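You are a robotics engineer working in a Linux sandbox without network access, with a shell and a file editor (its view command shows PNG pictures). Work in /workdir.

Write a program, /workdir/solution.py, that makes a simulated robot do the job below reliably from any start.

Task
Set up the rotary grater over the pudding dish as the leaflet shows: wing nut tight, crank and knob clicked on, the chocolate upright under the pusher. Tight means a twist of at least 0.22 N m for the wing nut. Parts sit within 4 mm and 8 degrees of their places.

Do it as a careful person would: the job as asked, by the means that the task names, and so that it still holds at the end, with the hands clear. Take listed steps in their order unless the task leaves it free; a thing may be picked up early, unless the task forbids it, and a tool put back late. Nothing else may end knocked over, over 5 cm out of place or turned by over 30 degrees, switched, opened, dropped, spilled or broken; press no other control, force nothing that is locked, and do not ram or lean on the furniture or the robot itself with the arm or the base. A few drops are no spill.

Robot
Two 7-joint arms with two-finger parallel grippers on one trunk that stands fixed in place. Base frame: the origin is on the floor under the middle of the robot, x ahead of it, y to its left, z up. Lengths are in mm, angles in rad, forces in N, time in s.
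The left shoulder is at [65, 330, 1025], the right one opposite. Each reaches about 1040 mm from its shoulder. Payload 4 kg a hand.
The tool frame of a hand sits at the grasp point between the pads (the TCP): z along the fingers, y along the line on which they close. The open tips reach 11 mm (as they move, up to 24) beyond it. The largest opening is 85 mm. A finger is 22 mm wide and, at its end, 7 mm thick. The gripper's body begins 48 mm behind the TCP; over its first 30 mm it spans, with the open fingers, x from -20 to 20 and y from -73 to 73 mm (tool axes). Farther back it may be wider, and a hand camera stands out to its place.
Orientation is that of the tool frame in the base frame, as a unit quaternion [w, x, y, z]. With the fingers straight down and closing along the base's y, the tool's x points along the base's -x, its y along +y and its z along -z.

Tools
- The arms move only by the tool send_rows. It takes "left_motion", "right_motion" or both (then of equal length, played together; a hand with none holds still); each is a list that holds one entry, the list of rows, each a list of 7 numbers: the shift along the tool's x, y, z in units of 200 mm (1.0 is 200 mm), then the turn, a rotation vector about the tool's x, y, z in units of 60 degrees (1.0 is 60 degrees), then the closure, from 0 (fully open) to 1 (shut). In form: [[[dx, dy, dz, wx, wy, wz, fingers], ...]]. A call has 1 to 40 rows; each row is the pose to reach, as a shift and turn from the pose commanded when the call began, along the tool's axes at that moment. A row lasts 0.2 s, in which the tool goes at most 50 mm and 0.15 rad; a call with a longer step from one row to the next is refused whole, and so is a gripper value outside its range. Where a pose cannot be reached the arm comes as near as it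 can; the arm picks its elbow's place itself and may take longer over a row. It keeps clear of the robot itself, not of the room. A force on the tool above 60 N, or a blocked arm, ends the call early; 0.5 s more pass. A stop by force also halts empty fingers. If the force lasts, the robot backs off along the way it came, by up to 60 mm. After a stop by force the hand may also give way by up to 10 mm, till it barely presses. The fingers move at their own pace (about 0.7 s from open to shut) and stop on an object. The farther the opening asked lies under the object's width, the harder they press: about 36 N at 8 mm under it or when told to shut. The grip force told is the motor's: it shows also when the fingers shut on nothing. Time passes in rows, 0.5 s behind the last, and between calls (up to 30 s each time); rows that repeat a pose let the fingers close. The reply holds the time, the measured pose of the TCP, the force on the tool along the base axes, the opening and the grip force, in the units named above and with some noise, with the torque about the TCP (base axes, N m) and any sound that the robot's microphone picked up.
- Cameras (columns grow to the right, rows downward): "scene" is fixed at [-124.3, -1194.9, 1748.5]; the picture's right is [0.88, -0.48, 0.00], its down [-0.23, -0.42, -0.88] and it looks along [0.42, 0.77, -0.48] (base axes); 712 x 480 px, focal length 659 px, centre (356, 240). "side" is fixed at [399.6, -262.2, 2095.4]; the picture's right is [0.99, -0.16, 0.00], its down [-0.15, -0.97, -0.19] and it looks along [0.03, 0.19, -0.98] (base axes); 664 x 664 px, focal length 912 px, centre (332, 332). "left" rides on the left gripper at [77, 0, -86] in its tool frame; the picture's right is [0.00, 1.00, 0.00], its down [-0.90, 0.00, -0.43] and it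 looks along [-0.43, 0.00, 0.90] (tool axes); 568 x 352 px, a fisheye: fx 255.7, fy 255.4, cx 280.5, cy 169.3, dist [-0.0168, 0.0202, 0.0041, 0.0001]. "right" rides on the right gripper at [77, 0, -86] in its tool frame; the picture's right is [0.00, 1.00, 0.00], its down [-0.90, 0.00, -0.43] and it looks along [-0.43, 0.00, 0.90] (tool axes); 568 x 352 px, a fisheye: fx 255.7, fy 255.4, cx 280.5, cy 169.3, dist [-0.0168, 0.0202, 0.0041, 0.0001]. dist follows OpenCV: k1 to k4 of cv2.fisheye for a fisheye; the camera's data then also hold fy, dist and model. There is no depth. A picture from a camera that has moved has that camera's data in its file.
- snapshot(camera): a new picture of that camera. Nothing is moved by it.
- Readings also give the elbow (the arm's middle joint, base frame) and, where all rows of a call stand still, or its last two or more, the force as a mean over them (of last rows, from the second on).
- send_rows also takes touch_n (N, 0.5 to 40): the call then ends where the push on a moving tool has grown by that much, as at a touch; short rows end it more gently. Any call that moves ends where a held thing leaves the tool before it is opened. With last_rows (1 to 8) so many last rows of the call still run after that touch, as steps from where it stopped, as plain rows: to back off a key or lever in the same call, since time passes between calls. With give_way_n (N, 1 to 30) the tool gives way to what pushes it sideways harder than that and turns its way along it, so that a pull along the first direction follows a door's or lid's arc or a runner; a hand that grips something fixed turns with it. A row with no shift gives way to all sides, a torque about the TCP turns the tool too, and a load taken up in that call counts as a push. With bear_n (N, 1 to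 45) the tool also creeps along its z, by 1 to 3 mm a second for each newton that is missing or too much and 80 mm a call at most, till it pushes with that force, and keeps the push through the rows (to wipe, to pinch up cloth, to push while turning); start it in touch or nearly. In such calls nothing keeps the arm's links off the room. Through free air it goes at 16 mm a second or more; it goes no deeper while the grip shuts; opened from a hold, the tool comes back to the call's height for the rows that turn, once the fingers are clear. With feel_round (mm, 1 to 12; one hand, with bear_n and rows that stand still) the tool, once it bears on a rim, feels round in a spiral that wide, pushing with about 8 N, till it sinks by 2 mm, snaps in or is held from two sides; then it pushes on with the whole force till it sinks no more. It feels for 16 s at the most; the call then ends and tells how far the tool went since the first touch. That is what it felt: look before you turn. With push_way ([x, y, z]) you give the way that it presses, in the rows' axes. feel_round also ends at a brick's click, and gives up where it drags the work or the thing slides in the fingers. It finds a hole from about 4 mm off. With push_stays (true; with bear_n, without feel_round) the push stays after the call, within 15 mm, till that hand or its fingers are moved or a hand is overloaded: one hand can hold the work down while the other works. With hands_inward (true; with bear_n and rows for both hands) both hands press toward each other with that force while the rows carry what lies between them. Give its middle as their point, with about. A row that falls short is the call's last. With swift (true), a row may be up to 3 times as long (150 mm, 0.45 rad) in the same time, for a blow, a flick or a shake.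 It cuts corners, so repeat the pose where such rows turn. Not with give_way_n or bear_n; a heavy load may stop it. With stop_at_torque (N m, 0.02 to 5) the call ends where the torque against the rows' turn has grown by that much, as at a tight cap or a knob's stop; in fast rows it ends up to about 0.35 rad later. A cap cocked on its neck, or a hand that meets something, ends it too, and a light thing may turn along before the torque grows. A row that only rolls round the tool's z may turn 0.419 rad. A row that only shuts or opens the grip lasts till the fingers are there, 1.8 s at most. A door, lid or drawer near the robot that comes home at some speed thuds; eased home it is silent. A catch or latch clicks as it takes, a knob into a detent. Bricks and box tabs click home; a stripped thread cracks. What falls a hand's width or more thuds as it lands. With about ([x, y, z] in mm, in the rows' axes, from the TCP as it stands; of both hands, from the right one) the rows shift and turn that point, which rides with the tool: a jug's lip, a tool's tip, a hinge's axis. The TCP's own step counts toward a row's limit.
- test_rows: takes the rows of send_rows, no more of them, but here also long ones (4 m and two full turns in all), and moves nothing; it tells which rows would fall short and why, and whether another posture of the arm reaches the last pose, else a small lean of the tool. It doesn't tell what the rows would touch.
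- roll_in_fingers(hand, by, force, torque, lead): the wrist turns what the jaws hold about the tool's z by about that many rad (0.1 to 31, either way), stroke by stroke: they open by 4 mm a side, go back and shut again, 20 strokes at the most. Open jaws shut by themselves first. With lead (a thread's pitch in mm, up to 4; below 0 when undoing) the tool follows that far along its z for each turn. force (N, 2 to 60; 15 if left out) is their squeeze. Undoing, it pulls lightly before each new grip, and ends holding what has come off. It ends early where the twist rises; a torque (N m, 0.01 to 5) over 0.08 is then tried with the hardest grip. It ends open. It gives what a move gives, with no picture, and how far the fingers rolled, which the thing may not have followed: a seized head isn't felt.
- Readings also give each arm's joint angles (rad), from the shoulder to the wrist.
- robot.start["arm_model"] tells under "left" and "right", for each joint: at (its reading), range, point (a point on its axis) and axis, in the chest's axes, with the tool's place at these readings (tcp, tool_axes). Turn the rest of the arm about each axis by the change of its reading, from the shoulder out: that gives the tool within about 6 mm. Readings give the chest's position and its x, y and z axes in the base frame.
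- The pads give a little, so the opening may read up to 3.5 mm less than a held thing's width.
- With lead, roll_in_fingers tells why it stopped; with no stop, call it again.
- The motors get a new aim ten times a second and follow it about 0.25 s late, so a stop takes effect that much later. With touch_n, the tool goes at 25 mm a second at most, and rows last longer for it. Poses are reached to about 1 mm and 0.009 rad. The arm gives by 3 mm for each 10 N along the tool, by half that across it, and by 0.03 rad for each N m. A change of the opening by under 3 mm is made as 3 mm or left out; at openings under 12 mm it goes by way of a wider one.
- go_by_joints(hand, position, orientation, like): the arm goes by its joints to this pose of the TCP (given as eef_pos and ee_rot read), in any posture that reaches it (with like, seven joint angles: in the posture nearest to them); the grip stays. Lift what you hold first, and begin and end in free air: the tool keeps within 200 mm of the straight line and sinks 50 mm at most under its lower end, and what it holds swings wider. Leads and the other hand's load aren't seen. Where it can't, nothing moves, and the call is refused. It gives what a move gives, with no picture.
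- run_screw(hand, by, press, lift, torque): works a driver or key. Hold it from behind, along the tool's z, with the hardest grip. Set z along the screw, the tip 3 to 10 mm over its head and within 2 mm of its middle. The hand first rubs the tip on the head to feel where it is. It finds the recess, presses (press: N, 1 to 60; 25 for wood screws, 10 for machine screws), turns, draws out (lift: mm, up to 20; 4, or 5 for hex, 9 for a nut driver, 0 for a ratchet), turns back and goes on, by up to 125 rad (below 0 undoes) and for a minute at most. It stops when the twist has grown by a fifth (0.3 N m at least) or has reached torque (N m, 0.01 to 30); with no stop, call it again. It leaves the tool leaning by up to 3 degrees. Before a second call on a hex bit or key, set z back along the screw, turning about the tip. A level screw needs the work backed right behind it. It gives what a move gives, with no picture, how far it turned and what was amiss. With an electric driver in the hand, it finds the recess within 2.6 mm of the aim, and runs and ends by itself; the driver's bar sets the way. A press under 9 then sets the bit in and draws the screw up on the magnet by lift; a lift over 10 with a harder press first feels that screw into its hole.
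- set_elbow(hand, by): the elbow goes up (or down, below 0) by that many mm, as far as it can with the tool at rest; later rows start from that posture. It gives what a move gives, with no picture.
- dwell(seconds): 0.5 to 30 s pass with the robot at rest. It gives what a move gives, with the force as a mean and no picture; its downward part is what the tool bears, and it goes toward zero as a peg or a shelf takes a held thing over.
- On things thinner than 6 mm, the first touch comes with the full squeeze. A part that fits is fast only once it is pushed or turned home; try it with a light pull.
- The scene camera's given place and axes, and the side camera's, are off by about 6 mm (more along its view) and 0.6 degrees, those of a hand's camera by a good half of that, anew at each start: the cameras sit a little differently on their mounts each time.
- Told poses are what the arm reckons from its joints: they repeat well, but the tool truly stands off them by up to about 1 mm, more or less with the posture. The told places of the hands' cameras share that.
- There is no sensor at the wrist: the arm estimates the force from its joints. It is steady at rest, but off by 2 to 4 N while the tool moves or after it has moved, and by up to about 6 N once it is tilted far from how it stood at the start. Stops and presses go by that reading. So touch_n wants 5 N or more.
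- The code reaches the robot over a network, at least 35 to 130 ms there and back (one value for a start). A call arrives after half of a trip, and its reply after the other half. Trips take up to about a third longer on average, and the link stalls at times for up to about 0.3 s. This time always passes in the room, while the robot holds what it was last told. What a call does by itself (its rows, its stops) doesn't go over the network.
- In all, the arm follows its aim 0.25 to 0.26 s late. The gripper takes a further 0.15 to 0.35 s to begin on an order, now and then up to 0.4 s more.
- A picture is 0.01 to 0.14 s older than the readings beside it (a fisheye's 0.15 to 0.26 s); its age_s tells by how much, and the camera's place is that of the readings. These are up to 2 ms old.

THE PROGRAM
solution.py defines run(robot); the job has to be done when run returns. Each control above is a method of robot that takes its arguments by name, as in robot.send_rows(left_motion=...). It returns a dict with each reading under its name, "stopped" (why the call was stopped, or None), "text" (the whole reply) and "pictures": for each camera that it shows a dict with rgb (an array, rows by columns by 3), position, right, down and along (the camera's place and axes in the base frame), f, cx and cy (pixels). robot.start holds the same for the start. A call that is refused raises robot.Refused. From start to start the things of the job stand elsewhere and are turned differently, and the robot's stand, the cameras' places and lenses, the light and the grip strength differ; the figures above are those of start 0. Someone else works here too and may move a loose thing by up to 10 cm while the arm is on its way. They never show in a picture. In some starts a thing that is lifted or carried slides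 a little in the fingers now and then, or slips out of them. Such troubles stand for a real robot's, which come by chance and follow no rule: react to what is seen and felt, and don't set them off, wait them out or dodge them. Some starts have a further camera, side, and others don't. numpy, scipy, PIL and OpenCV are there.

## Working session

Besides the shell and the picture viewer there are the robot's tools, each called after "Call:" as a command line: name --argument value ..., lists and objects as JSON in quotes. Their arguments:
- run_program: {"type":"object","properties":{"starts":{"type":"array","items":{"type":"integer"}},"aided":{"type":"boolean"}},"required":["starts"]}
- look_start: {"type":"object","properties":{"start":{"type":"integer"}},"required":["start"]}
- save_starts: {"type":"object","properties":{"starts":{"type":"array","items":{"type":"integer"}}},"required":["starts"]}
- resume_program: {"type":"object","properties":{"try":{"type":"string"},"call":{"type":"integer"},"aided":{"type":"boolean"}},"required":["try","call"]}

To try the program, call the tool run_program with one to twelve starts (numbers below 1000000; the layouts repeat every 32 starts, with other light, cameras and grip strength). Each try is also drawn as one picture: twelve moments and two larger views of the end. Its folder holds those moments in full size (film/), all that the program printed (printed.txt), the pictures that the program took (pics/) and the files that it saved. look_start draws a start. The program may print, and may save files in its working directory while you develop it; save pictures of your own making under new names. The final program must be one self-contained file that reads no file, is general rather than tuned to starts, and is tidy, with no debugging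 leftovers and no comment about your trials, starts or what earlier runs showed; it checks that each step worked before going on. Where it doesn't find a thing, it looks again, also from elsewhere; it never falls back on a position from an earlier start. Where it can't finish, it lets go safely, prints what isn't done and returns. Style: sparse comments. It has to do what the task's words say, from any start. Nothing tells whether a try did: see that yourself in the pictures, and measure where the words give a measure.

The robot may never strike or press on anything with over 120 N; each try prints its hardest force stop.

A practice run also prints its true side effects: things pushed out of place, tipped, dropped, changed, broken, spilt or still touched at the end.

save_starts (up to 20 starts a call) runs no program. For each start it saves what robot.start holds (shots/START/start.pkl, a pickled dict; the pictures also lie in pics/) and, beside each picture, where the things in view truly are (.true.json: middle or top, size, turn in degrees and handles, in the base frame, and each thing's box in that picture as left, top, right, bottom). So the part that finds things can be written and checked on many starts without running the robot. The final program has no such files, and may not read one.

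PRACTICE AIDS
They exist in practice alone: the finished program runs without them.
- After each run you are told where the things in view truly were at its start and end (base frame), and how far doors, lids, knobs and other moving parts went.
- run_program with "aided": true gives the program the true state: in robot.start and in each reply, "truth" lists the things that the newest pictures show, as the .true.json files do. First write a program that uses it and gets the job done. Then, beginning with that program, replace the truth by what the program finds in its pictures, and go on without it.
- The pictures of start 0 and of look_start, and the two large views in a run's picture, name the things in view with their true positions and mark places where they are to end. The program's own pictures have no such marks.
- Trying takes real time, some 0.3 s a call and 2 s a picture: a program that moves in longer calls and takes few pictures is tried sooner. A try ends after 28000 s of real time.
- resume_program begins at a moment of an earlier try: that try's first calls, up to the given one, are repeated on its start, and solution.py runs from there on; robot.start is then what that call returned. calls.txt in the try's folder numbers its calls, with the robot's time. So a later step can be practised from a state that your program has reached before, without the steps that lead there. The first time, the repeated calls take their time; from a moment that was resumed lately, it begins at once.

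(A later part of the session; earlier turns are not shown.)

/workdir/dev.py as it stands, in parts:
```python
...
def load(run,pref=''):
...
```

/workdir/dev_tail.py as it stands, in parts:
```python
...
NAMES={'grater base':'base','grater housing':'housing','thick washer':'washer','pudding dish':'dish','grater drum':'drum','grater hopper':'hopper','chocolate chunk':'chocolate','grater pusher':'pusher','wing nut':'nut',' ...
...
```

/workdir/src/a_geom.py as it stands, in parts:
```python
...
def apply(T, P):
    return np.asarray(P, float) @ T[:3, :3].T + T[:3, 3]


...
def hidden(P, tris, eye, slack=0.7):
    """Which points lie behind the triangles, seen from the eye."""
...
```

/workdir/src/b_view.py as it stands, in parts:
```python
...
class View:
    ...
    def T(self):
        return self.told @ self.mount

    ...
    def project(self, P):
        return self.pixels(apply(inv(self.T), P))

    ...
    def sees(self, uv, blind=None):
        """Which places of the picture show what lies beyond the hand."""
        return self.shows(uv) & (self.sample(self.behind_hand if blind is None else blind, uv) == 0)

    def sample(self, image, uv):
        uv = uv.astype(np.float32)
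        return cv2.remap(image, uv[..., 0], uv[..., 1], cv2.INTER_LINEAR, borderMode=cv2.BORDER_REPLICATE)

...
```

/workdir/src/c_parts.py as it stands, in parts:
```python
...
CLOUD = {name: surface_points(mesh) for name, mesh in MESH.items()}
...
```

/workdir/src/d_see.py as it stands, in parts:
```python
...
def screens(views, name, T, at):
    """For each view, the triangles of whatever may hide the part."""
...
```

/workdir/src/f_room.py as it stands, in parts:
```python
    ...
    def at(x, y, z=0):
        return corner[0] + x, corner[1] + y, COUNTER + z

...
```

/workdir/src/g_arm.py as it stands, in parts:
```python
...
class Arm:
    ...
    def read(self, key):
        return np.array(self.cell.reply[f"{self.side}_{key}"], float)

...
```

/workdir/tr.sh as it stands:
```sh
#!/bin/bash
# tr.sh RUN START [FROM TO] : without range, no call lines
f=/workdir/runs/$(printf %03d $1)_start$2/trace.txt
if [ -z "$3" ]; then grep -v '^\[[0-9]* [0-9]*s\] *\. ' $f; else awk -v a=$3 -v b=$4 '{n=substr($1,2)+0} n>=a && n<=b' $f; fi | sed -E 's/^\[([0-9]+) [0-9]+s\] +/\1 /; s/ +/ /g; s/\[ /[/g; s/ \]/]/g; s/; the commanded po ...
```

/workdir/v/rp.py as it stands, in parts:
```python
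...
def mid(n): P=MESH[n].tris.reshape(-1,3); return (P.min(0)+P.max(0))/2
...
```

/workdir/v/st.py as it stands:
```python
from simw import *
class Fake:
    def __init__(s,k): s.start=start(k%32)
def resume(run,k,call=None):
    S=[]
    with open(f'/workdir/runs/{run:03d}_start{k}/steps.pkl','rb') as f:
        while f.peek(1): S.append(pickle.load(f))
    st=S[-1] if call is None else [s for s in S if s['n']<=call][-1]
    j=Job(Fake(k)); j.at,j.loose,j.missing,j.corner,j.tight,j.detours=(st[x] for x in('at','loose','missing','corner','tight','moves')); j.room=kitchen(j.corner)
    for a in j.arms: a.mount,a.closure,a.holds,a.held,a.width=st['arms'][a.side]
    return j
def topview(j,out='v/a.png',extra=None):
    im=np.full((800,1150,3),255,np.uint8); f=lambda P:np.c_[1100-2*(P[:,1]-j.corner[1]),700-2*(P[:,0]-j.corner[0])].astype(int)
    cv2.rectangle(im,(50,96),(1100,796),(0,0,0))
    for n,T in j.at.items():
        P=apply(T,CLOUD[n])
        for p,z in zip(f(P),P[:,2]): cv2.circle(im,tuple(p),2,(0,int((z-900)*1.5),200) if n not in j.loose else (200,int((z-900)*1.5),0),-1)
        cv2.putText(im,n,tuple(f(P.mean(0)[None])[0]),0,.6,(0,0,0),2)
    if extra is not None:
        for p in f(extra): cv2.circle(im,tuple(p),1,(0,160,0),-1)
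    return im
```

Call:
run_program --starts '[0,2,6,8,9,11,12,13,18,19,23,26]' --aided true

```text
start 0: the program ran to its end; ended at 1059 s after 539 calls; force stops 0; side effects: none; picture: runs/032_start0/film.png
truly, at the start (base frame, mm): grater base middle [499.0, -32.0, 927.0], turned -90.0 degrees; grater housing middle [428.0, 128.0, 965.0], turned -53.0 degrees; thick washer middle [652.0, -74.0, 904.0], turned -180.0 degrees; pudding dish middle [564.0, 151.0, 918.0], turned -103.0 degrees; grater drum middle [612.0, 45.0, 929.0], turned -87.0 degrees; grater hopper middle [489.0, -254.0, 920.0], turned -102.0 degrees; chocolate chunk middle [403.0, -68.0, 915.0], turned -31.0 degrees; grater pusher middle [517.0, -161.0, 928.0], turned -103.0 degrees; wing nut middle [419.0, -202.0, 909.0], turned -116.0 degrees; grater crank middle [600.0, -114.0, 915.0], turned -72.0 degrees; crank knob middle [579.0, -226.0, 912.0], turned -137.0 degrees; drum rest middle [612.0, 48.0, 906.0], turned -79.0 degrees; fridge door middle [311.0, 531.0, 1262.0], turned to 0.0 degrees (shut 0.0, open 112.0)
truly, at the end (base frame, mm): grater base middle [498.0, -33.0, 927.0], turned -90.0 degrees; grater housing middle [492.0, -65.0, 983.0], turned -90.0 degrees; thick washer middle [456.0, -63.0, 929.0], turned 143.0 degrees; pudding dish middle [513.0, 5.0, 927.0], turned 95.0 degrees; grater drum middle [514.0, -64.0, 1007.0], turned 0.0 degrees; grater hopper middle [514.0, -63.0, 1057.0], turned -90.0 degrees; chocolate chunk middle [512.0, -63.0, 1044.0], turned 1.0 degrees; grater pusher middle [513.0, -62.0, 1087.0], turned -90.0 degrees; wing nut middle [457.0, -63.0, 943.0], turned 142.0 degrees; grater crank middle [514.0, -111.0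, 984.0], turned -177.0 degrees; crank knob middle [513.0, -123.0, 956.0], turned -180.0 degrees; fridge door middle [311.0, 531.0, 1262.0], turned to 0.0 degrees (shut 0.0, open 112.0); oven mode dial middle [335.0, -429.0, 808.0], turned to 0.0 degrees (shut 0.0, open 270.0); front left knob middle [443.0, -524.0, 921.0], turned to 0.0 degrees (shut 0.0, open 160.0)
truly, parts that move: fridge door turns from 0 (shut) to 112 (open) degrees: 0 at the start, 0 to 0 on the way, 0 at the end; front left knob turns from 0 (shut) to 160 (open) degrees: 0 at the start, 0 to 0 on the way, 0 at the end; oven mode dial turns from 0 (shut) to 270 (open) degrees: 0 at the start, 0 to 0 on the way, 0 at the end; top left drawer unit drawer slides from 0 (shut) to 470 (open) mm: 0 at the start, 0 to 0 on the way, 0 at the end; second left drawer unit drawer slides from 0 (shut) to 470 (open) mm: 0 at the start, 0 to 0 on the way, 0 at the end; back left knob turns from 0 (shut) to 160 (open) degrees: 0 at the start, 0 to 0 on the way, 0 at the end
trying again: the fingers have missed the nut
the grater is set up
summary find_missing set_down:pusher set_down:crank
calls 539 real 1369 loose set()

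start 2: the program ran to its end; ended at 955 s after 477 calls; force stops 0; side effects: none; picture: runs/032_start2/film.png
truly, at the start (base frame, mm): grater base middle [549.0, 18.0, 927.0], turned -90.0 degrees; grater housing middle [498.0, 187.0, 965.0], turned 140.0 degrees; thick washer middle [434.0, -8.0, 904.0], turned -149.0 degrees; pudding dish middle [606.0, 202.0, 918.0], turned -70.0 degrees; grater drum middle [692.0, 93.0, 929.0], turned -112.0 degrees; grater hopper middle [709.0, -66.0, 920.0], turned 108.0 degrees; chocolate chunk middle [675.0, 0.0, 915.0], turned 171.0 degrees; grater pusher middle [710.0, -169.0, 928.0], turned -167.0 degrees; wing nut middle [639.0, -97.0, 909.0], turned 87.0 degrees; grater crank middle [560.0, -171.0, 915.0], turned 49.0 degrees; crank knob middle [439.0, -96.0, 912.0], turned -74.0 degrees
truly, at the end (base frame, mm): grater base middle [549.0, 18.0, 927.0], turned -90.0 degrees; grater housing middle [543.0, -14.0, 983.0], turned -91.0 degrees; thick washer middle [507.0, -11.0, 929.0], turned 117.0 degrees; pudding dish middle [564.0, 55.0, 927.0], turned 173.0 degrees; grater drum middle [565.0, -13.0, 1007.0], turned -180.0 degrees; grater hopper middle [565.0, -12.0, 1057.0], turned 89.0 degrees; chocolate chunk middle [567.0, -12.0, 1045.0], turned 174.0 degrees; grater pusher middle [566.0, -11.0, 1088.0], turned -90.0 degrees; wing nut middle [506.0, -12.0, 944.0], turned -155.0 degrees; grater crank middle [564.0, -60.0, 984.0], turned -157.0 degrees; crank knob middle [563.0, -73.0, 956.0], turned 178.0 degrees; fridge door middle [361.0, 581.0, 1262.0], turned to 0.0 degrees (shut 0.0, open 112.0); oven mode dial middle [385.0, -379.0, 808.0], turned to 0.0 degrees (shut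 0.0, open 270.0); front left knob middle [493.0, -474.0, 921.0], turned to 0.0 degrees (shut 0.0, open 160.0)
truly, parts that move: oven mode dial turns from 0 (shut) to 270 (open) degrees: 0 at the start, 0 to 0 on the way, 0 at the end; front left knob turns from 0 (shut) to 160 (open) degrees: 0 at the start, 0 to 0 on the way, 0 at the end; top left drawer unit drawer slides from 0 (shut) to 470 (open) mm: 0 at the start, 0 to 0 on the way, 0 at the end; fridge door turns from 0 (shut) to 112 (open) degrees: 0 at the start, 0 to 0 on the way, 0 at the end; back left knob turns from 0 (shut) to 160 (open) degrees: 0 at the start, 0 to 0 on the way, 0 at the end; second left drawer unit drawer slides from 0 (shut) to 470 (open) mm: 0 at the start, 0 to 0 on the way, 0 at the end
the grater is set up
summary 
calls 477 real 1228 loose set()

start 6: the program ran to its end; ended at 1023 s after 519 calls; force stops 0; side effects: none; picture: runs/032_start6/film.png
truly, at the start (base frame, mm): grater base middle [629.0, 56.0, 927.0], turned -87.0 degrees; grater housing middle [544.0, 227.0, 965.0], turned 20.0 degrees; thick washer middle [496.0, 124.0, 904.0], turned 143.0 degrees; pudding dish middle [719.0, 252.0, 918.0], turned -114.0 degrees; grater drum middle [768.0, 137.0, 929.0], turned -90.0 degrees; grater hopper middle [745.0, -9.0, 920.0], turned 6.0 degrees; chocolate chunk middle [509.0, -80.0, 915.0], turned -177.0 degrees; grater pusher middle [520.0, 55.0, 928.0], turned 53.0 degrees; wing nut middle [640.0, 237.0, 909.0], turned -25.0 degrees; grater crank middle [671.0, -143.0, 915.0], turned 88.0 degrees; crank knob middle [560.0, -75.0, 912.0], turned 90.0 degrees; fridge door middle [411.0, 631.0, 1262.0], turned to 0.0 degrees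 (shut 0.0, open 112.0); oven mode dial middle [435.0, -329.0, 808.0], turned to 0.0 degrees (shut 0.0, open 270.0)
truly, at the end (base frame, mm): grater base middle [628.0, 56.0, 927.0], turned -88.0 degrees; grater housing middle [622.0, 24.0, 983.0], turned -88.0 degrees; thick washer middle [586.0, 25.0, 929.0], turned 92.0 degrees; pudding dish middle [642.0, 94.0, 927.0], turned 104.0 degrees; grater drum middle [644.0, 27.0, 1007.0], turned -178.0 degrees; grater hopper middle [645.0, 27.0, 1057.0], turned -88.0 degrees; chocolate chunk middle [646.0, 27.0, 1044.0], turned -175.0 degrees; grater pusher middle [646.0, 28.0, 1087.0], turned 92.0 degrees; wing nut middle [587.0, 25.0, 944.0], turned 26.0 degrees; grater crank middle [647.0, -21.0, 984.0], turned -1.0 degrees; crank knob middle [648.0, -33.0, 956.0], turned -179.0 degrees; fridge door middle [411.0, 631.0, 1262.0], turned to 0.0 degrees (shut 0.0, open 112.0); oven mode dial middle [435.0, -329.0, 808.0], turned to 0.0 degrees (shut 0.0, open 270.0)
truly, parts that move: fridge door turns from 0 (shut) to 112 (open) degrees: 0 at the start, 0 to 0 on the way, 0 at the end; oven mode dial turns from 0 (shut) to 270 (open) degrees: 0 at the start, 0 to 0 on the way, 0 at the end; top left drawer unit drawer slides from 0 (shut) to 470 (open) mm: 0 at the start, 0 to 0 on the way, 0 at the end; front left knob turns from 0 (shut) to 160 (open) degrees: 0 at the start, 0 to 0 on the way, 0 at the end; back left knob turns from 0 (shut) to 160 (open) degrees: 0 at the start, 0 to 0 on the way, 0 at the end; second left drawer unit drawer slides from 0 (shut) to 470 (open) mm: 0 at the start, 0 to 0 on the way, 0 at the end
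trying again: the dish can't be seen where expected
trying again: the dish can't be seen where expected
the grater is set up
summary set_down:hopper find_missing find_missing
calls 519 real 1271 loose set()

start 8: the program ran to its end; ended at 732 s after 342 calls; force stops 0; side effects: none; picture: runs/032_start8/film.png
truly, at the start (base frame, mm): grater base middle [554.0, -70.0, 927.0], turned -89.0 degrees; grater housing middle [494.0, 109.0, 965.0], turned 46.0 degrees; thick washer middle [438.0, -141.0, 904.0], turned -169.0 degrees; pudding dish middle [615.0, 146.0, 918.0], turned -146.0 degrees; grater drum middle [695.0, 4.0, 929.0], turned -99.0 degrees; grater hopper middle [693.0, -99.0, 920.0], turned -100.0 degrees; chocolate chunk middle [700.0, -237.0, 915.0], turned -153.0 degrees; grater pusher middle [639.0, -265.0, 928.0], turned 107.0 degrees; wing nut middle [480.0, -197.0, 909.0], turned -76.0 degrees; grater crank middle [564.0, -234.0, 915.0], turned -13.0 degrees; crank knob middle [440.0, -70.0, 912.0], turned 110.0 degrees; drum rest middle [695.0, 7.0, 906.0], turned -90.0 degrees; small burner cap middle [619.0, -452.0, 931.0], turned -90.0 degrees; front left knob middle [493.0, -524.0, 921.0], turned to 0.0 degrees (shut 0.0, open 160.0); small burner crown middle [619.0, -452.0, 923.0], turned -90.0 degrees; pan support middle [619.0, -452.0, 931.0], turned -90.0 degrees
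truly, at the end (base frame, mm): grater base middle [552.0, -71.0, 927.0], turned -89.0 degrees; grater housing middle [546.0, -103.0, 983.0], turned -89.0 degrees; thick washer middle [510.0, -101.0, 929.0], turned -167.0 degrees; pudding dish middle [615.0, 146.0, 918.0], turned -146.0 degrees; grater drum middle [695.0, 4.0, 929.0], turned -99.0 degrees; grater hopper middle [656.0, -171.0, 920.0], turned -108.0 degrees; chocolate chunk middle [700.0, -237.0, 915.0], turned -153.0 degrees; grater pusher middle [639.0, -265.0, 928.0], turned 107.0 degrees; wing nut middle [511.0, -101.0, 944.0], turned -156.0 degrees; grater crank middle [564.0, -234.0, 915.0], turned -13.0 degrees; crank knob middle [440.0, -70.0, 912.0], turned 110.0 degrees; drum rest middle [695.0, 7.0, 906.0], turned -90.0 degrees; top left drawer unit drawer middle [628.0, -42.0, 780.0], slid to 0.0 (shut 0.0, open 470.0); grater leaflet middle [853.0, -40.0, 1033.0], turned -88.0 degrees; second left drawer unit drawer middle [628.0, -42.0, 636.0], slid to 0.0 (shut 0.0, open 470.0); oven mode dial middle [385.0, -429.0, 808.0], turned to 0.0 degrees (shut 0.0, open 270.0)
truly, parts that move: front left knob turns from 0 (shut) to 160 (open) degrees: 0 at the start, 0 to 0 on the way, 0 at the end; oven mode dial turns from 0 (shut) to 270 (open) degrees: 0 at the start, 0 to 0 on the way, 0 at the end; top left drawer unit drawer slides from 0 (shut) to 470 (open) mm: 0 at the start, 0 to 0 on the way, 0 at the end; back left knob turns from 0 (shut) to 160 (open) degrees: 0 at the start, 0 to 0 on the way, 0 at the end; fridge door turns from 0 (shut) to 112 (open) degrees: 0 at the start, 0 to 0 on the way, 0 at the end; second left drawer unit drawer slides from 0 (shut) to 470 (open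) mm: 0 at the start, 0 to 0 on the way, 0 at the end
trying again: the hopper can't be seen where expected
trying again: the fingers have missed the post
trying again: the dish can't be seen where expected
trying again: the dish can't be seen where expected
trying again: the dish can't be seen where expected
trying again: the dish can't be seen where expected
trying again: the dish can't be seen where expected
CAP
summary turn_base set_down:hopper find_missing turn_base find_missing find_missing find_missing find_missing find_missing find_missing
calls 342 real 898 loose {'drum', 'dish', 'hopper', 'chocolate', 'pusher', 'crank', 'knob'}

start 9: the program ran to its end; ended at 915 s after 461 calls; force stops 0; side effects: none; picture: runs/032_start9/film.png
truly, at the start (base frame, mm): grater base middle [520.0, -47.0, 927.0], turned -88.0 degrees; grater housing middle [450.0, 159.0, 965.0], turned -90.0 degrees; thick washer middle [432.0, 75.0, 904.0], turned 27.0 degrees; pudding dish middle [630.0, 165.0, 918.0], turned -178.0 degrees; grater drum middle [645.0, 59.0, 929.0], turned -102.0 degrees; grater hopper middle [409.0, -179.0, 920.0], turned 169.0 degrees; chocolate chunk middle [669.0, -80.0, 915.0], turned -85.0 degrees; grater pusher middle [626.0, -174.0, 928.0], turned 109.0 degrees; wing nut middle [527.0, -244.0, 909.0], turned -107.0 degrees; grater crank middle [597.0, -247.0, 915.0], turned -140.0 degrees; crank knob middle [493.0, -189.0, 918.0], turned -101.0 degrees; small burner cap middle [569.0, -452.0, 931.0], turned -90.0 degrees; small burner crown middle [569.0, -452.0, 923.0], turned -90.0 degrees; pan support middle [569.0, -452.0, 931.0], turned -90.0 degrees; front left knob middle [443.0, -524.0, 921.0], turned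 to 0.0 degrees (shut 0.0, open 160.0); drum rest middle [645.0, 62.0, 906.0], turned -93.0 degrees
truly, at the end (base frame, mm): grater base middle [519.0, -47.0, 927.0], turned -88.0 degrees; grater housing middle [514.0, -80.0, 983.0], turned -88.0 degrees; thick washer middle [478.0, -79.0, 929.0], turned 3.0 degrees; pudding dish middle [533.0, -9.0, 927.0], turned 43.0 degrees; grater drum middle [536.0, -78.0, 1007.0], turned 1.0 degrees; grater hopper middle [536.0, -77.0, 1057.0], turned 93.0 degrees; chocolate chunk middle [534.0, -75.0, 1045.0], turned -88.0 degrees; grater pusher middle [534.0, -76.0, 1088.0], turned 92.0 degrees; wing nut middle [479.0, -79.0, 944.0], turned 27.0 degrees; grater crank middle [539.0, -125.0, 984.0], turned -3.0 degrees; crank knob middle [542.0, -137.0, 957.0], turned -178.0 degrees; fridge door middle [311.0, 531.0, 1262.0], turned to 0.0 degrees (shut 0.0, open 112.0); oven mode dial middle [335.0, -429.0, 808.0], turned to 0.0 degrees (shut 0.0, open 270.0); front left knob middle [443.0, -524.0, 921.0], turned to 0.0 degrees (shut 0.0, open 160.0)
truly, parts that move: front left knob turns from 0 (shut) to 160 (open) degrees: 0 at the start, 0 to 0 on the way, 0 at the end; oven mode dial turns from 0 (shut) to 270 (open) degrees: 0 at the start, 0 to 0 on the way, 0 at the end; top left drawer unit drawer slides from 0 (shut) to 470 (open) mm: 0 at the start, 0 to 0 on the way, 0 at the end; fridge door turns from 0 (shut) to 112 (open) degrees: 0 at the start, 0 to 0 on the way, 0 at the end; second left drawer unit drawer slides from 0 (shut) to 470 (open) mm: 0 at the start, 0 to 0 on the way, 0 at the end; back left knob turns from 0 (shut) to 160 (open) degrees: 0 at the start, 0 to 0 on the way, 0 at the end
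the grater is set up
summary 
calls 461 real 1208 loose set()

start 11: the program ran to its end; ended at 981 s after 488 calls; force stops 0; side effects: none; picture: runs/032_start11/film.png
truly, at the start (base frame, mm): grater base middle [487.0, 20.0, 927.0], turned -89.0 degrees; grater housing middle [392.0, 191.0, 965.0], turned -164.0 degrees; thick washer middle [674.0, 123.0, 904.0], turned -155.0 degrees; pudding dish middle [662.0, 211.0, 918.0], turned -166.0 degrees; grater drum middle [658.0, 40.0, 929.0], turned -64.0 degrees; grater hopper middle [461.0, -177.0, 920.0], turned -97.0 degrees; chocolate chunk middle [559.0, -149.0, 915.0], turned 116.0 degrees; grater pusher middle [642.0, -129.0, 928.0], turned 104.0 degrees; wing nut middle [406.0, -153.0, 909.0], turned 86.0 degrees; grater crank middle [601.0, -199.0, 915.0], turned -178.0 degrees; crank knob middle [585.0, -73.0, 912.0], turned 90.0 degrees; drum rest middle [656.0, 42.0, 906.0], turned -56.0 degrees; small burner cap middle [569.0, -402.0, 931.0], turned -90.0 degrees; small burner crown middle [569.0, -402.0, 923.0], turned -90.0 degrees; pan support middle [569.0, -402.0, 931.0], turned -90.0 degrees
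truly, at the end (base frame, mm): grater base middle [483.0, 20.0, 927.0], turned -90.0 degrees; grater housing middle [477.0, -13.0, 983.0], turned -89.0 degrees; thick washer middle [440.0, -11.0, 929.0], turned 172.0 degrees; pudding dish middle [499.0, 57.0, 927.0], turned 62.0 degrees; grater drum middle [499.0, -11.0, 1007.0], turned -178.0 degrees; grater hopper middle [499.0, -10.0, 1057.0], turned -89.0 degrees; chocolate chunk middle [501.0, -10.0, 1045.0], turned 92.0 degrees; grater pusher middle [501.0, -10.0, 1088.0], turned 91.0 degrees; wing nut middle [441.0, -10.0, 944.0], turned -82.0 degrees; grater crank middle [499.0, -58.0, 984.0], turned -173.0 degrees; crank knob middle [498.0, -71.0, 956.0], turned 3.0 degrees; fridge door middle [311.0, 581.0, 1262.0], turned to 0.0 degrees (shut 0.0, open 112.0); oven mode dial middle [335.0, -379.0, 808.0], turned to 0.0 degrees (shut 0.0, open 270.0); front left knob middle [443.0, -474.0, 921.0], turned to 0.0 degrees (shut 0.0, open 160.0); back left knob middle [443.0, -527.0, 921.0], turned to 0.0 degrees (shut 0.0, open 160.0)
truly, parts that move: oven mode dial turns from 0 (shut) to 270 (open) degrees: 0 at the start, 0 to 0 on the way, 0 at the end; front left knob turns from 0 (shut) to 160 (open) degrees: 0 at the start, 0 to 0 on the way, 0 at the end; back left knob turns from 0 (shut) to 160 (open) degrees: 0 at the start, 0 to 0 on the way, 0 at the end; top left drawer unit drawer slides from 0 (shut) to 470 (open) mm: 0 at the start, 0 to 0 on the way, 0 at the end; fridge door turns from 0 (shut) to 112 (open) degrees: 0 at the start, 0 to 0 on the way, 0 at the end; second left drawer unit drawer slides from 0 (shut) to 470 (open) mm: 0 at the start, 0 to 0 on the way, 0 at the end
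trying again: the left arm is hindered
trying again: the crank has slipped out of the fingers
the grater is set up
summary find_missing
calls 488 real 1217 loose set()

start 12: the program ran to its end; ended at 957 s after 504 calls; force stops 0; side effects: none; picture: runs/032_start12/film.png
truly, at the start (base frame, mm): grater base middle [499.0, 118.0, 927.0], turned -90.0 degrees; grater housing middle [425.0, 272.0, 965.0], turned 73.0 degrees; thick washer middle [416.0, 347.0, 904.0], turned 68.0 degrees; pudding dish middle [561.0, 276.0, 918.0], turned -104.0 degrees; grater drum middle [649.0, 206.0, 929.0], turned -94.0 degrees; grater hopper middle [629.0, -60.0, 920.0], turned 123.0 degrees; chocolate chunk middle [641.0, 325.0, 915.0], turned -136.0 degrees; grater pusher middle [670.0, 114.0, 928.0], turned 142.0 degrees; wing nut middle [605.0, 75.0, 909.0], turned 91.0 degrees; grater crank middle [514.0, -75.0, 915.0], turned -66.0 degrees; crank knob middle [406.0, -67.0, 912.0], turned -159.0 degrees; small burner cap middle [569.0, -302.0, 931.0], turned -90.0 degrees; small burner crown middle [569.0, -302.0, 923.0], turned -90.0 degrees; pan support middle [569.0, -302.0, 931.0], turned -90.0 degrees; fridge door middle [311.0, 681.0, 1262.0], turned to 0.0 degrees (shut 0.0, open 112.0); front left knob middle [443.0, -374.0, 921.0], turned to 0.0 degrees (shut 0.0, open 160.0)
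truly, at the end (base frame, mm): grater base middle [498.0, 118.0, 927.0], turned -91.0 degrees; grater housing middle [491.0, 86.0, 983.0], turned -91.0 degrees; thick washer middle [455.0, 89.0, 929.0], turned -89.0 degrees; pudding dish middle [514.0, 156.0, 927.0], turned 165.0 degrees; grater drum middle [513.0, 87.0, 1007.0], turned -2.0 degrees; grater hopper middle [514.0, 89.0, 1057.0], turned 89.0 degrees; chocolate chunk middle [515.0, 90.0, 1045.0], turned 179.0 degrees; grater pusher middle [515.0, 89.0, 1088.0], turned 89.0 degrees; wing nut middle [456.0, 88.0, 944.0], turned -38.0 degrees; grater crank middle [513.0, 40.0, 984.0], turned -13.0 degrees; crank knob middle [514.0, 27.0, 956.0], turned 178.0 degrees; front left knob middle [443.0, -374.0, 921.0], turned to 0.0 degrees (shut 0.0, open 160.0); oven mode dial middle [335.0, -279.0, 808.0], turned to 0.0 degrees (shut 0.0, open 270.0); back left knob middle [443.0, -427.0, 921.0], turned to 0.0 degrees (shut 0.0, open 160.0); fridge door middle [311.0, 681.0, 1262.0], turned to 0.0 degrees (shut 0.0, open 112.0)
truly, parts that move: fridge door turns from 0 (shut) to 112 (open) degrees: 0 at the start, 0 to 0 on the way, 0 at the end; front left knob turns from 0 (shut) to 160 (open) degrees: 0 at the start, 0 to 0 on the way, 0 at the end; back left knob turns from 0 (shut) to 160 (open) degrees: 0 at the start, 0 to 0 on the way, 0 at the end; oven mode dial turns from 0 (shut) to 270 (open) degrees: 0 at the start, 0 to 0 on the way, 0 at the end; top left drawer unit drawer slides from 0 (shut) to 470 (open) mm: 0 at the start, 0 to 0 on the way, 0 at the end; second left drawer unit drawer slides from 0 (shut) to 470 (open) mm: 0 at the start, 0 to 0 on the way, 0 at the end
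trying again: the hopper can't be seen where expected
the grater is set up
summary set_down:nut find_missing
calls 504 real 1197 loose set()

start 13: the program ran to its end; ended at 920 s after 469 calls; force stops 0; side effects: none; picture: runs/032_start13/film.png
truly, at the start (base frame, mm): grater base middle [499.0, 18.0, 927.0], turned -90.0 degrees; grater housing middle [474.0, 184.0, 965.0], turned -146.0 degrees; thick washer middle [615.0, 1.0, 904.0], turned 94.0 degrees; pudding dish middle [635.0, 208.0, 918.0], turned -90.0 degrees; grater drum middle [612.0, 106.0, 929.0], turned -103.0 degrees; grater hopper middle [558.0, -125.0, 920.0], turned 176.0 degrees; chocolate chunk middle [681.0, 135.0, 915.0], turned 13.0 degrees; grater pusher middle [656.0, -119.0, 928.0], turned 114.0 degrees; wing nut middle [557.0, 223.0, 909.0], turned -97.0 degrees; grater crank middle [464.0, -190.0, 915.0], turned 90.0 degrees; crank knob middle [513.0, -209.0, 912.0], turned 137.0 degrees; fridge door middle [311.0, 581.0, 1262.0], turned to 0.0 degrees (shut 0.0, open 112.0); small burner cap middle [569.0, -402.0, 931.0], turned -90.0 degrees; small burner crown middle [569.0, -402.0, 923.0], turned -90.0 degrees; pan support middle [569.0, -402.0, 931.0], turned -90.0 degrees; front left knob middle [443.0, -474.0, 921.0], turned to 0.0 degrees (shut 0.0, open 160.0)
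truly, at the end (base frame, mm): grater base middle [498.0, 17.0, 927.0], turned -90.0 degrees; grater housing middle [491.0, -15.0, 983.0], turned -90.0 degrees; thick washer middle [455.0, -13.0, 929.0], turned -59.0 degrees; pudding dish middle [513.0, 55.0, 927.0], turned 114.0 degrees; grater drum middle [513.0, -13.0, 1007.0], turned 0.0 degrees; grater hopper middle [513.0, -12.0, 1057.0], turned 90.0 degrees; chocolate chunk middle [510.0, -12.0, 1044.0], turned 0.0 degrees; grater pusher middle [511.0, -12.0, 1087.0], turned 90.0 degrees; wing nut middle [456.0, -13.0, 944.0], turned -38.0 degrees; grater crank middle [513.0, -60.0, 984.0], turned -176.0 degrees; crank knob middle [512.0, -72.0, 956.0], turned -180.0 degrees; fridge door middle [311.0, 581.0, 1262.0], turned to 0.0 degrees (shut 0.0, open 112.0); oven mode dial middle [335.0, -379.0, 808.0], turned to 0.0 degrees (shut 0.0, open 270.0); front left knob middle [443.0, -474.0, 921.0], turned to 0.0 degrees (shut 0.0, open 160.0); back left knob middle [443.0, -527.0, 921.0], turned to 0.0 degrees (shut 0.0, open 160.0)
truly, parts that move: fridge door turns from 0 (shut) to 112 (open) degrees: 0 at the start, 0 to 0 on the way, 0 at the end; front left knob turns from 0 (shut) to 160 (open) degrees: 0 at the start, 0 to 0 on the way, 0 at the end; oven mode dial turns from 0 (shut) to 270 (open) degrees: 0 at the start, 0 to 0 on the way, 0 at the end; back left knob turns from 0 (shut) to 160 (open) degrees: 0 at the start, 0 to 0 on the way, 0 at the end; top left drawer unit drawer slides from 0 (shut) to 470 (open) mm: 0 at the start, 0 to 0 on the way, 0 at the end; second left drawer unit drawer slides from 0 (shut) to 470 (open) mm: 0 at the start, 0 to 0 on the way, 0 at the end
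trying again: the knob can't be seen where expected
the grater is set up
summary find_missing
calls 469 real 1185 loose set()

start 18: the program ran to its end; ended at 778 s after 374 calls; force stops 0; side effects: none; picture: runs/032_start18/film.png
truly, at the start (base frame, mm): grater base middle [599.0, -82.0, 927.0], turned -90.0 degrees; grater housing middle [548.0, 92.0, 965.0], turned -133.0 degrees; thick washer middle [723.0, -146.0, 904.0], turned -3.0 degrees; pudding dish middle [768.0, 111.0, 918.0], turned 82.0 degrees; grater drum middle [670.0, 77.0, 929.0], turned -96.0 degrees; grater hopper middle [732.0, -301.0, 920.0], turned 74.0 degrees; chocolate chunk middle [784.0, -232.0, 915.0], turned 59.0 degrees; grater pusher middle [488.0, -278.0, 928.0], turned -106.0 degrees; wing nut middle [585.0, -218.0, 909.0], turned 154.0 degrees; grater crank middle [658.0, -290.0, 915.0], turned 64.0 degrees; crank knob middle [637.0, -225.0, 912.0], turned 176.0 degrees; fridge door middle [411.0, 481.0, 1262.0], turned to 0.0 degrees (shut 0.0, open 112.0); oven mode dial middle [435.0, -479.0, 808.0], turned to 0.0 degrees (shut 0.0, open 270.0)
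truly, at the end (base frame, mm): grater base middle [599.0, -82.0, 927.0], turned -90.0 degrees; grater housing middle [592.0, -114.0, 983.0], turned -90.0 degrees; thick washer middle [556.0, -112.0, 929.0], turned -78.0 degrees; pudding dish middle [768.0, 111.0, 918.0], turned 82.0 degrees; grater drum middle [670.0, 77.0, 929.0], turned -96.0 degrees; grater hopper middle [732.0, -301.0, 920.0], turned 74.0 degrees; chocolate chunk middle [784.0, -232.0, 915.0], turned 59.0 degrees; grater pusher middle [488.0, -278.0, 928.0], turned -106.0 degrees; wing nut middle [557.0, -112.0, 943.0], turned -155.0 degrees; grater crank middle [602.0, -275.0, 915.0], turned 48.0 degrees; crank knob middle [637.0, -221.0, 912.0], turned 103.0 degrees; drum rest middle [670.0, 80.0, 906.0], turned -88.0 degrees; top left drawer unit drawer middle [678.0, -92.0, 780.0], slid to 0.0 (shut 0.0, open 470.0); grater leaflet middle [925.0, -86.0, 1033.0], turned -90.0 degrees; fridge door middle [411.0, 481.0, 1262.0], turned to 0.0 degrees (shut 0.0, open 112.0); second left drawer unit drawer middle [678.0, -92.0, 636.0], slid to 0.0 (shut 0.0, open 470.0)
truly, parts that move: fridge door turns from 0 (shut) to 112 (open) degrees: 0 at the start, 0 to 0 on the way, 0 at the end; oven mode dial turns from 0 (shut) to 270 (open) degrees: 0 at the start, 0 to 0 on the way, 0 at the end; front left knob turns from 0 (shut) to 160 (open) degrees: 0 at the start, 0 to 0 on the way, 0 at the end; top left drawer unit drawer slides from 0 (shut) to 470 (open) mm: 0 at the start, 0 to 0 on the way, 0 at the end; second left drawer unit drawer slides from 0 (shut) to 470 (open) mm: 0 at the start, 0 to 0 on the way, 0 at the end
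trying again: the dish can't be seen where expected
trying again: the drum can't be seen where expected
trying again: the drum can't be seen where expected
trying again: the drum can't be seen where expected
trying again: the drum can't be seen where expected
trying again: the drum can't be seen where expected
trying again: the drum can't be seen where expected
CAP
summary find_missing find_missing set_down:drum find_missing set_down:drum find_missing set_down:drum find_missing set_down:drum find_missing set_down:drum find_missing set_down:drum find_missing
calls 374 real 912 loose {'dish', 'drum', 'crank', 'chocolate', 'knob', 'hopper', 'pusher'}

start 19: the program ran to its end; ended at 888 s after 453 calls; force stops 0; side effects: none; picture: runs/032_start19/film.png
truly, at the start (base frame, mm): grater base middle [499.0, 18.0, 927.0], turned -90.0 degrees; grater housing middle [483.0, 188.0, 965.0], turned -35.0 degrees; thick washer middle [407.0, -100.0, 904.0], turned 173.0 degrees; pudding dish middle [598.0, 210.0, 918.0], turned -93.0 degrees; grater drum middle [640.0, 107.0, 929.0], turned -100.0 degrees; grater hopper middle [653.0, -66.0, 920.0], turned -56.0 degrees; chocolate chunk middle [616.0, 25.0, 915.0], turned -49.0 degrees; grater pusher middle [650.0, -185.0, 928.0], turned -167.0 degrees; wing nut middle [385.0, 75.0, 909.0], turned 65.0 degrees; grater crank middle [520.0, -162.0, 915.0], turned 56.0 degrees; crank knob middle [454.0, -127.0, 912.0], turned -73.0 degrees; small burner cap middle [569.0, -402.0, 931.0], turned -90.0 degrees; fridge door middle [311.0, 581.0, 1262.0], turned to 0.0 degrees (shut 0.0, open 112.0); drum rest middle [640.0, 110.0, 906.0], turned -91.0 degrees; small burner crown middle [569.0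, -402.0, 923.0], turned -90.0 degrees; pan support middle [569.0, -402.0, 931.0], turned -90.0 degrees
truly, at the end (base frame, mm): grater base middle [498.0, 18.0, 927.0], turned -90.0 degrees; grater housing middle [491.0, -14.0, 983.0], turned -91.0 degrees; thick washer middle [456.0, -11.0, 929.0], turned 129.0 degrees; pudding dish middle [514.0, 55.0, 927.0], turned 104.0 degrees; grater drum middle [513.0, -14.0, 1007.0], turned -2.0 degrees; grater hopper middle [514.0, -12.0, 1057.0], turned -90.0 degrees; chocolate chunk middle [514.0, -13.0, 1044.0], turned -91.0 degrees; grater pusher middle [512.0, -11.0, 1087.0], turned -90.0 degrees; wing nut middle [456.0, -12.0, 944.0], turned -155.0 degrees; grater crank middle [512.0, -61.0, 984.0], turned -173.0 degrees; crank knob middle [512.0, -73.0, 956.0], turned -1.0 degrees; fridge door middle [311.0, 581.0, 1262.0], turned to 0.0 degrees (shut 0.0, open 112.0); oven mode dial middle [335.0, -379.0, 808.0], turned to 0.0 degrees (shut 0.0, open 270.0); front left knob middle [443.0, -474.0, 921.0], turned to 0.0 degrees (shut 0.0, open 160.0); back left knob middle [443.0, -527.0, 921.0], turned to 0.0 degrees (shut 0.0, open 160.0)
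truly, parts that move: fridge door turns from 0 (shut) to 112 (open) degrees: 0 at the start, 0 to 0 on the way, 0 at the end; oven mode dial turns from 0 (shut) to 270 (open) degrees: 0 at the start, 0 to 0 on the way, 0 at the end; front left knob turns from 0 (shut) to 160 (open) degrees: 0 at the start, 0 to 0 on the way, 0 at the end; back left knob turns from 0 (shut) to 160 (open) degrees: 0 at the start, 0 to 0 on the way, 0 at the end; top left drawer unit drawer slides from 0 (shut) to 470 (open) mm: 0 at the start, 0 to 0 on the way, 0 at the end; second left drawer unit drawer slides from 0 (shut) to 470 (open) mm: 0 at the start, 0 to 0 on the way, 0 at the end
trying again: the knob lies otherwise than thought
the grater is set up
summary 
calls 453 real 1154 loose set()

start 23: the program ran to its end; ended at 788 s after 346 calls; force stops 0; side effects: none; picture: runs/032_start23/film.png
truly, at the start (base frame, mm): grater base middle [508.0, 0.0, 927.0], turned 96.0 degrees; grater housing middle [435.0, 185.0, 965.0], turned -140.0 degrees; thick washer middle [409.0, -72.0, 904.0], turned 84.0 degrees; pudding dish middle [550.0, 188.0, 918.0], turned 4.0 degrees; grater drum middle [645.0, 112.0, 929.0], turned -96.0 degrees; grater hopper middle [666.0, 11.0, 920.0], turned -126.0 degrees; chocolate chunk middle [387.0, -145.0, 915.0], turned -50.0 degrees; grater pusher middle [661.0, -212.0, 928.0], turned 54.0 degrees; wing nut middle [643.0, -90.0, 909.0], turned 75.0 degrees; grater crank middle [573.0, -185.0, 915.0], turned -102.0 degrees; crank knob middle [449.0, -135.0, 912.0], turned 8.0 degrees; small burner cap middle [569.0, -402.0, 931.0], turned -90.0 degrees; small burner crown middle [569.0, -402.0, 923.0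], turned -90.0 degrees; pan support middle [569.0, -402.0, 931.0], turned -90.0 degrees; front left knob middle [443.0, -474.0, 921.0], turned to 0.0 degrees (shut 0.0, open 160.0); drum rest middle [645.0, 115.0, 906.0], turned -88.0 degrees
truly, at the end (base frame, mm): grater base middle [519.0, 2.0, 927.0], turned -91.0 degrees; grater housing middle [512.0, -30.0, 983.0], turned -91.0 degrees; thick washer middle [477.0, -27.0, 929.0], turned 92.0 degrees; pudding dish middle [550.0, 188.0, 918.0], turned 4.0 degrees; grater drum middle [398.0, 112.0, 924.0], turned 163.0 degrees; grater hopper middle [666.0, 11.0, 920.0], turned -126.0 degrees; chocolate chunk middle [387.0, -145.0, 915.0], turned -50.0 degrees; grater pusher middle [661.0, -212.0, 928.0], turned 54.0 degrees; wing nut middle [477.0, -27.0, 944.0], turned 140.0 degrees; grater crank middle [573.0, -185.0, 915.0], turned -102.0 degrees; crank knob middle [449.0, -135.0, 912.0], turned 8.0 degrees; fridge door middle [311.0, 581.0, 1262.0], turned to 0.0 degrees (shut 0.0, open 112.0); oven mode dial middle [335.0, -379.0, 808.0], turned to 0.0 degrees (shut 0.0, open 270.0); front left knob middle [443.0, -474.0, 921.0], turned to 0.0 degrees (shut 0.0, open 160.0); back left knob middle [443.0, -527.0, 921.0], turned to 0.0 degrees (shut 0.0, open 160.0)
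truly, parts that move: front left knob turns from 0 (shut) to 160 (open) degrees: 0 at the start, 0 to 0 on the way, 0 at the end; oven mode dial turns from 0 (shut) to 270 (open) degrees: 0 at the start, 0 to 0 on the way, 0 at the end; back left knob turns from 0 (shut) to 160 (open) degrees: 0 at the start, 0 to 0 on the way, 0 at the end; top left drawer unit drawer slides from 0 (shut) to 470 (open) mm: 0 at the start, 0 to 0 on the way, 0 at the end; fridge door turns from 0 (shut) to 112 (open) degrees: 0 at the start, 0 to 0 on the way, 0 at the end; second left drawer unit drawer slides from 0 (shut) to 470 (open) mm: 0 at the start, 0 to 0 on the way, 0 at the end
trying again: the dish can't be seen where expected
trying again: the dish can't be seen where expected
giving up: there is no way to take the dish
not done: the dish isn't mounted; the drum isn't mounted; the crank isn't mounted; the knob isn't mounted; the hopper isn't mounted; the chocolate isn't mounted; the pusher isn't mounted
summary turn_base find_missing find_missing set_down:drum
calls 346 real 1010 loose {'chocolate', 'pusher', 'hopper', 'drum', 'knob', 'crank', 'dish'}

start 26: the program ran to its end; ended at 944 s after 466 calls; force stops 0; side effects: none; picture: runs/032_start26/film.png
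truly, at the start (base frame, mm): grater base middle [473.0, 69.0, 927.0], turned -4.0 degrees; grater housing middle [481.0, 236.0, 965.0], turned -121.0 degrees; thick washer middle [380.0, -110.0, 904.0], turned 118.0 degrees; pudding dish middle [659.0, 254.0, 918.0], turned 155.0 degrees; grater drum middle [660.0, 92.0, 929.0], turned -124.0 degrees; grater hopper middle [661.0, -19.0, 920.0], turned -113.0 degrees; chocolate chunk middle [567.0, -39.0, 915.0], turned 96.0 degrees; grater pusher middle [651.0, -148.0, 928.0], turned -18.0 degrees; wing nut middle [574.0, 207.0, 909.0], turned -165.0 degrees; grater crank middle [436.0, -164.0, 915.0], turned -171.0 degrees; crank knob middle [586.0, -103.0, 912.0], turned 5.0 degrees; small burner cap middle [569.0, -352.0, 931.0], turned -90.0 degrees; small burner crown middle [569.0, -352.0, 923.0], turned -90.0 degrees; pan support middle [569.0, -352.0, 931.0], turned -90.0 degrees; front left knob middle [443.0, -424.0, 921.0], turned to 0.0 degrees (shut 0.0, open 160.0); back left knob middle [443.0, -477.0, 921.0], turned to 0.0 degrees (shut 0.0, open 160.0)
truly, at the end (base frame, mm): grater base middle [477.0, 68.0, 927.0], turned -90.0 degrees; grater housing middle [471.0, 36.0, 983.0], turned -91.0 degrees; thick washer middle [435.0, 39.0, 929.0], turned 129.0 degrees; pudding dish middle [494.0, 105.0, 927.0], turned 23.0 degrees; grater drum middle [493.0, 37.0, 1007.0], turned -89.0 degrees; grater hopper middle [493.0, 38.0, 1057.0], turned -90.0 degrees; chocolate chunk middle [495.0, 44.0, 1045.0], turned 90.0 degrees; grater pusher middle [494.0, 39.0, 1088.0], turned -91.0 degrees; wing nut middle [435.0, 39.0, 944.0], turned 18.0 degrees; grater crank middle [492.0, -10.0, 984.0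], turned -20.0 degrees; crank knob middle [493.0, -22.0, 956.0], turned 170.0 degrees; fridge door middle [311.0, 631.0, 1262.0], turned to 0.0 degrees (shut 0.0, open 112.0); oven mode dial middle [335.0, -329.0, 808.0], turned to 0.0 degrees (shut 0.0, open 270.0); front left knob middle [443.0, -424.0, 921.0], turned to 0.0 degrees (shut 0.0, open 160.0); back left knob middle [443.0, -477.0, 921.0], turned to 0.0 degrees (shut 0.0, open 160.0)
truly, parts that move: front left knob turns from 0 (shut) to 160 (open) degrees: 0 at the start, 0 to 0 on the way, 0 at the end; back left knob turns from 0 (shut) to 160 (open) degrees: 0 at the start, 0 to 0 on the way, 0 at the end; oven mode dial turns from 0 (shut) to 270 (open) degrees: 0 at the start, 0 to 0 on the way, 0 at the end; top left drawer unit drawer slides from 0 (shut) to 470 (open) mm: 0 at the start, 0 to 0 on the way, 0 at the end; fridge door turns from 0 (shut) to 112 (open) degrees: 0 at the start, 0 to 0 on the way, 0 at the end; second left drawer unit drawer slides from 0 (shut) to 470 (open) mm: 0 at the start, 0 to 0 on the way, 0 at the end
the grater is set up
summary turn_base
calls 466 real 1213 loose set()
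```

```bash
cd /workdir; cp -r src src_032
for k in 8 18 23 6; do echo "== $k"; W=150 ./tr.sh 32 $k | grep -B4 -A0 '!!' | grep -v "^--\|next_move\|^[0-9]* step\|^[0-9]* seat" | head -14; done
```

```text
== 8
38 set_down <hopper right c10 w42 lean 10/10 cam 0.2 n7 to [444. -280. 900.]>
38 take <hopper right c10 w42 lean 10/10 cam 0.2 n7 to [444. -280. 900.]>
45 locate hopper M(0.13,132.0) False moved [0. 0. 0.] 0.0deg err [37. 70.9 0.1] tilt 0 yaw -108.0
45 watch missing {'hopper'}
45 !! take Trouble("the hopper can't be seen where expected")
55 missing set()
55 turn_base
59 locate_assembly base M(0.51,114.62015105687284) moved [-0.8 -0.8 -0.3] 0.0deg err [-1.2 -1.2 0.4] tilt 0 yaw -89.0
61 !! turn_base Trouble('the fingers have missed the post')
244 take <dish left c12 w57 lean 30/30 cam 0.5 n6 to [567.5 -32.8 908.5]>
260 locate dish M(0.75,105.0) False moved [0. 0. 0.] 0.0deg err [-0.3 -0.7 0.5] tilt 0 yaw -146.0
260 watch missing {'dish'}
260 !! take Trouble("the dish can't be seen where expected")
271 take <dish left c12 w57 lean 30/30 cam 0.5 n6 to [567.5 -32.8 908.5]>
== 18
227 take <dish left c26 w57 lean 30/30 cam 0.5 n6 to [614.1 -44.4 908.5]>
242 locate dish M(0.86,105.0) False moved [0. 0. 0.] 0.0deg err [1.2 0.3 0.7] tilt 0 yaw 82.0
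242 watch missing {'dish'}
242 !! take Trouble("the dish can't be seen where expected")
264 set_down <drum right c43 w52 lean 40/45 cam 0.7 n5 to [534.3 58.3 920.9]>
264 take <drum right c43 w52 lean 40/45 cam 0.7 n5 to [534.3 58.3 920.9]>
276 locate drum M(0.88,114.0) False moved [0. 0. 0.] 0.0deg err [0.6 0.4 0.3] tilt 90 yaw -96.0
276 watch missing {'drum'}
276 !! take Trouble("the drum can't be seen where expected")
292 set_down <drum right c43 w52 lean 35/35 cam 0.5 n5 to [534.3 58.3 920.9]>
292 take <drum right c43 w52 lean 35/35 cam 0.5 n5 to [534.3 58.3 920.9]>
303 locate drum M(0.53,130.0) False moved [0. 0. 0.] 0.0deg err [1.3 3.5 -5.] tilt 90 yaw -96.0
303 watch missing {'drum'}
303 !! take Trouble("the drum can't be seen where expected")
== 23
214 take <dish left c19 w57 lean 30/30 cam 0.5 n7 to [536.7 37.4 908.5]>
228 locate dish M(0.85,106.0) False moved [0. 0. 0.] 0.0deg err [0.4 -1. 0.6] tilt 0 yaw 4.0
228 watch missing {'dish'}
228 !! take Trouble("the dish can't be seen where expected")
283 take <dish left c19 w57 lean 30/30 cam 0.5 n8 to [536.7 37.4 908.5]>
296 locate dish M(0.88,106.0) False moved [0. 0. 0.] 0.0deg err [1. -1.3 0.8] tilt 0 yaw 4.0
296 watch missing {'dish'}
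296 !! take Trouble("the dish can't be seen where expected")
341 make_way dish
341 lay_anew dish 
341 clear_round dish
341 lay_anew dish 
== 6
221 take <dish left c17 w57 lean 30/30 cam 0.5 n6 to [642.3 94. 908.5]>
231 locate dish M(0.86,106.0) False moved [0. 0. 0.] 0.0deg err [0.5 -0.2 0.6] tilt 0 yaw -114.0
231 watch missing {'dish'}
231 !! take Trouble("the dish can't be seen where expected")
241 take <dish left c15 w57 lean 30/30 cam 0.5 n6 to [642.3 94. 908.5]>
246 locate dish M(0.87,106.0) False moved [0. 0. 0.] 0.0deg err [0.2 -0.7 0.3] tilt 0 yaw -114.0
246 watch missing {'dish'}
246 !! take Trouble("the dish can't be seen where expected")
```

```bash
cd /workdir; W=130 ./tr.sh 32 8 | grep "found base\|turn_base"; cat > v/col.py <<'E'
exec(open('v/rp.py').read().split("def replay")[0])
import collections
R=collections.defaultdict(list)
def col(views,name,T,at):
    samples=[np.zeros((0,3))]
    for view,hiding in zip(views,screens(views,name,T,at)):
        P=apply(T,CLOUD[name][::3]); uv=view.project(P)[None]; seen=view.sees(uv)
        for tris in hiding[1:]: seen&=~hidden(P,tris,view.T[:3,3])
        r,g,_=view.sample(view.rgb,uv)[seen].T
        samples.append(np.c_[(r-g)/(r+g+1),view.sample(view.channels,uv)[seen][:,:2]])
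    s=np.concatenate(samples); return np.median(s,0)[:2] if len(s) else None
for d in sorted(glob.glob('runs/03[12]_start*')):
    key=f"{int(d[5:8])}:{d.split('start')[1]}"
    for s,v in load(key,'take'):
        n=s['tag'].split('@')[0][5:]; at=s['state']['at']; T={NAMES[t['name']]:t for t in s['truth'] if t['name'] in NAMES}
        if n in T and np.linalg.norm(apply(at[n],mid(n))-T[n]['centre'])<3 and not any(a[2] for a in s['state']['arms'].values()):
            c=col([v],n,at[n],at)
            if c is not None: R[n].append(c)
for n,v in R.items(): v=np.array(v); print(n,len(v),'red',np.percentile(v[:,0],[0,10,50,90,100]),'light',np.percentile(v[:,1],[0,10,50,90,100]).round())
E
./py v/col.py
```

```text
38 found base [553.3 -70.3 911.9] [-0. 0. 1.] err [-0.7 -0.3 0.6] tilt 0 yaw -89.0
38 turn_base
55 turn_base
61 !! turn_base Trouble('the fingers have missed the post')
77 found base [553.3 -70.8 911.6] [0. 0. 1.] err [-0.7 -0.8 0.3] tilt 0 yaw -89.0
housing 25 red [0.04 0.05 0.08 0.1  0.11] light [ 48.  58.  76. 103. 107.]
washer 23 red [0.02 0.05 0.07 0.11 0.13] light [14. 15. 24. 27. 40.]
nut 24 red [-0.01  0.    0.06  0.08  0.1 ] light [48. 52. 63. 78. 83.]
dish 24 red [0.04 0.07 0.22 0.36 0.37] light [19. 20. 38. 66. 72.]
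drum 20 red [0.05 0.06 0.14 0.29 0.3 ] light [50. 50. 59. 63. 68.]
crank 17 red [0.44 0.48 0.59 0.62 0.65] light [37. 37. 43. 51. 56.]
knob 16 red [0.03 0.04 0.08 0.1  0.13] light [13. 16. 21. 27. 32.]
hopper 14 red [0.05 0.07 0.08 0.09 0.13] light [ 68.  72.  82.  99. 108.]
chocolate 12 red [0.15 0.18 0.22 0.24 0.27] light [17. 18. 24. 27. 28.]
pusher 14 red [0.53 0.54 0.57 0.61 0.63] light [33. 36. 42. 44. 46.]
```

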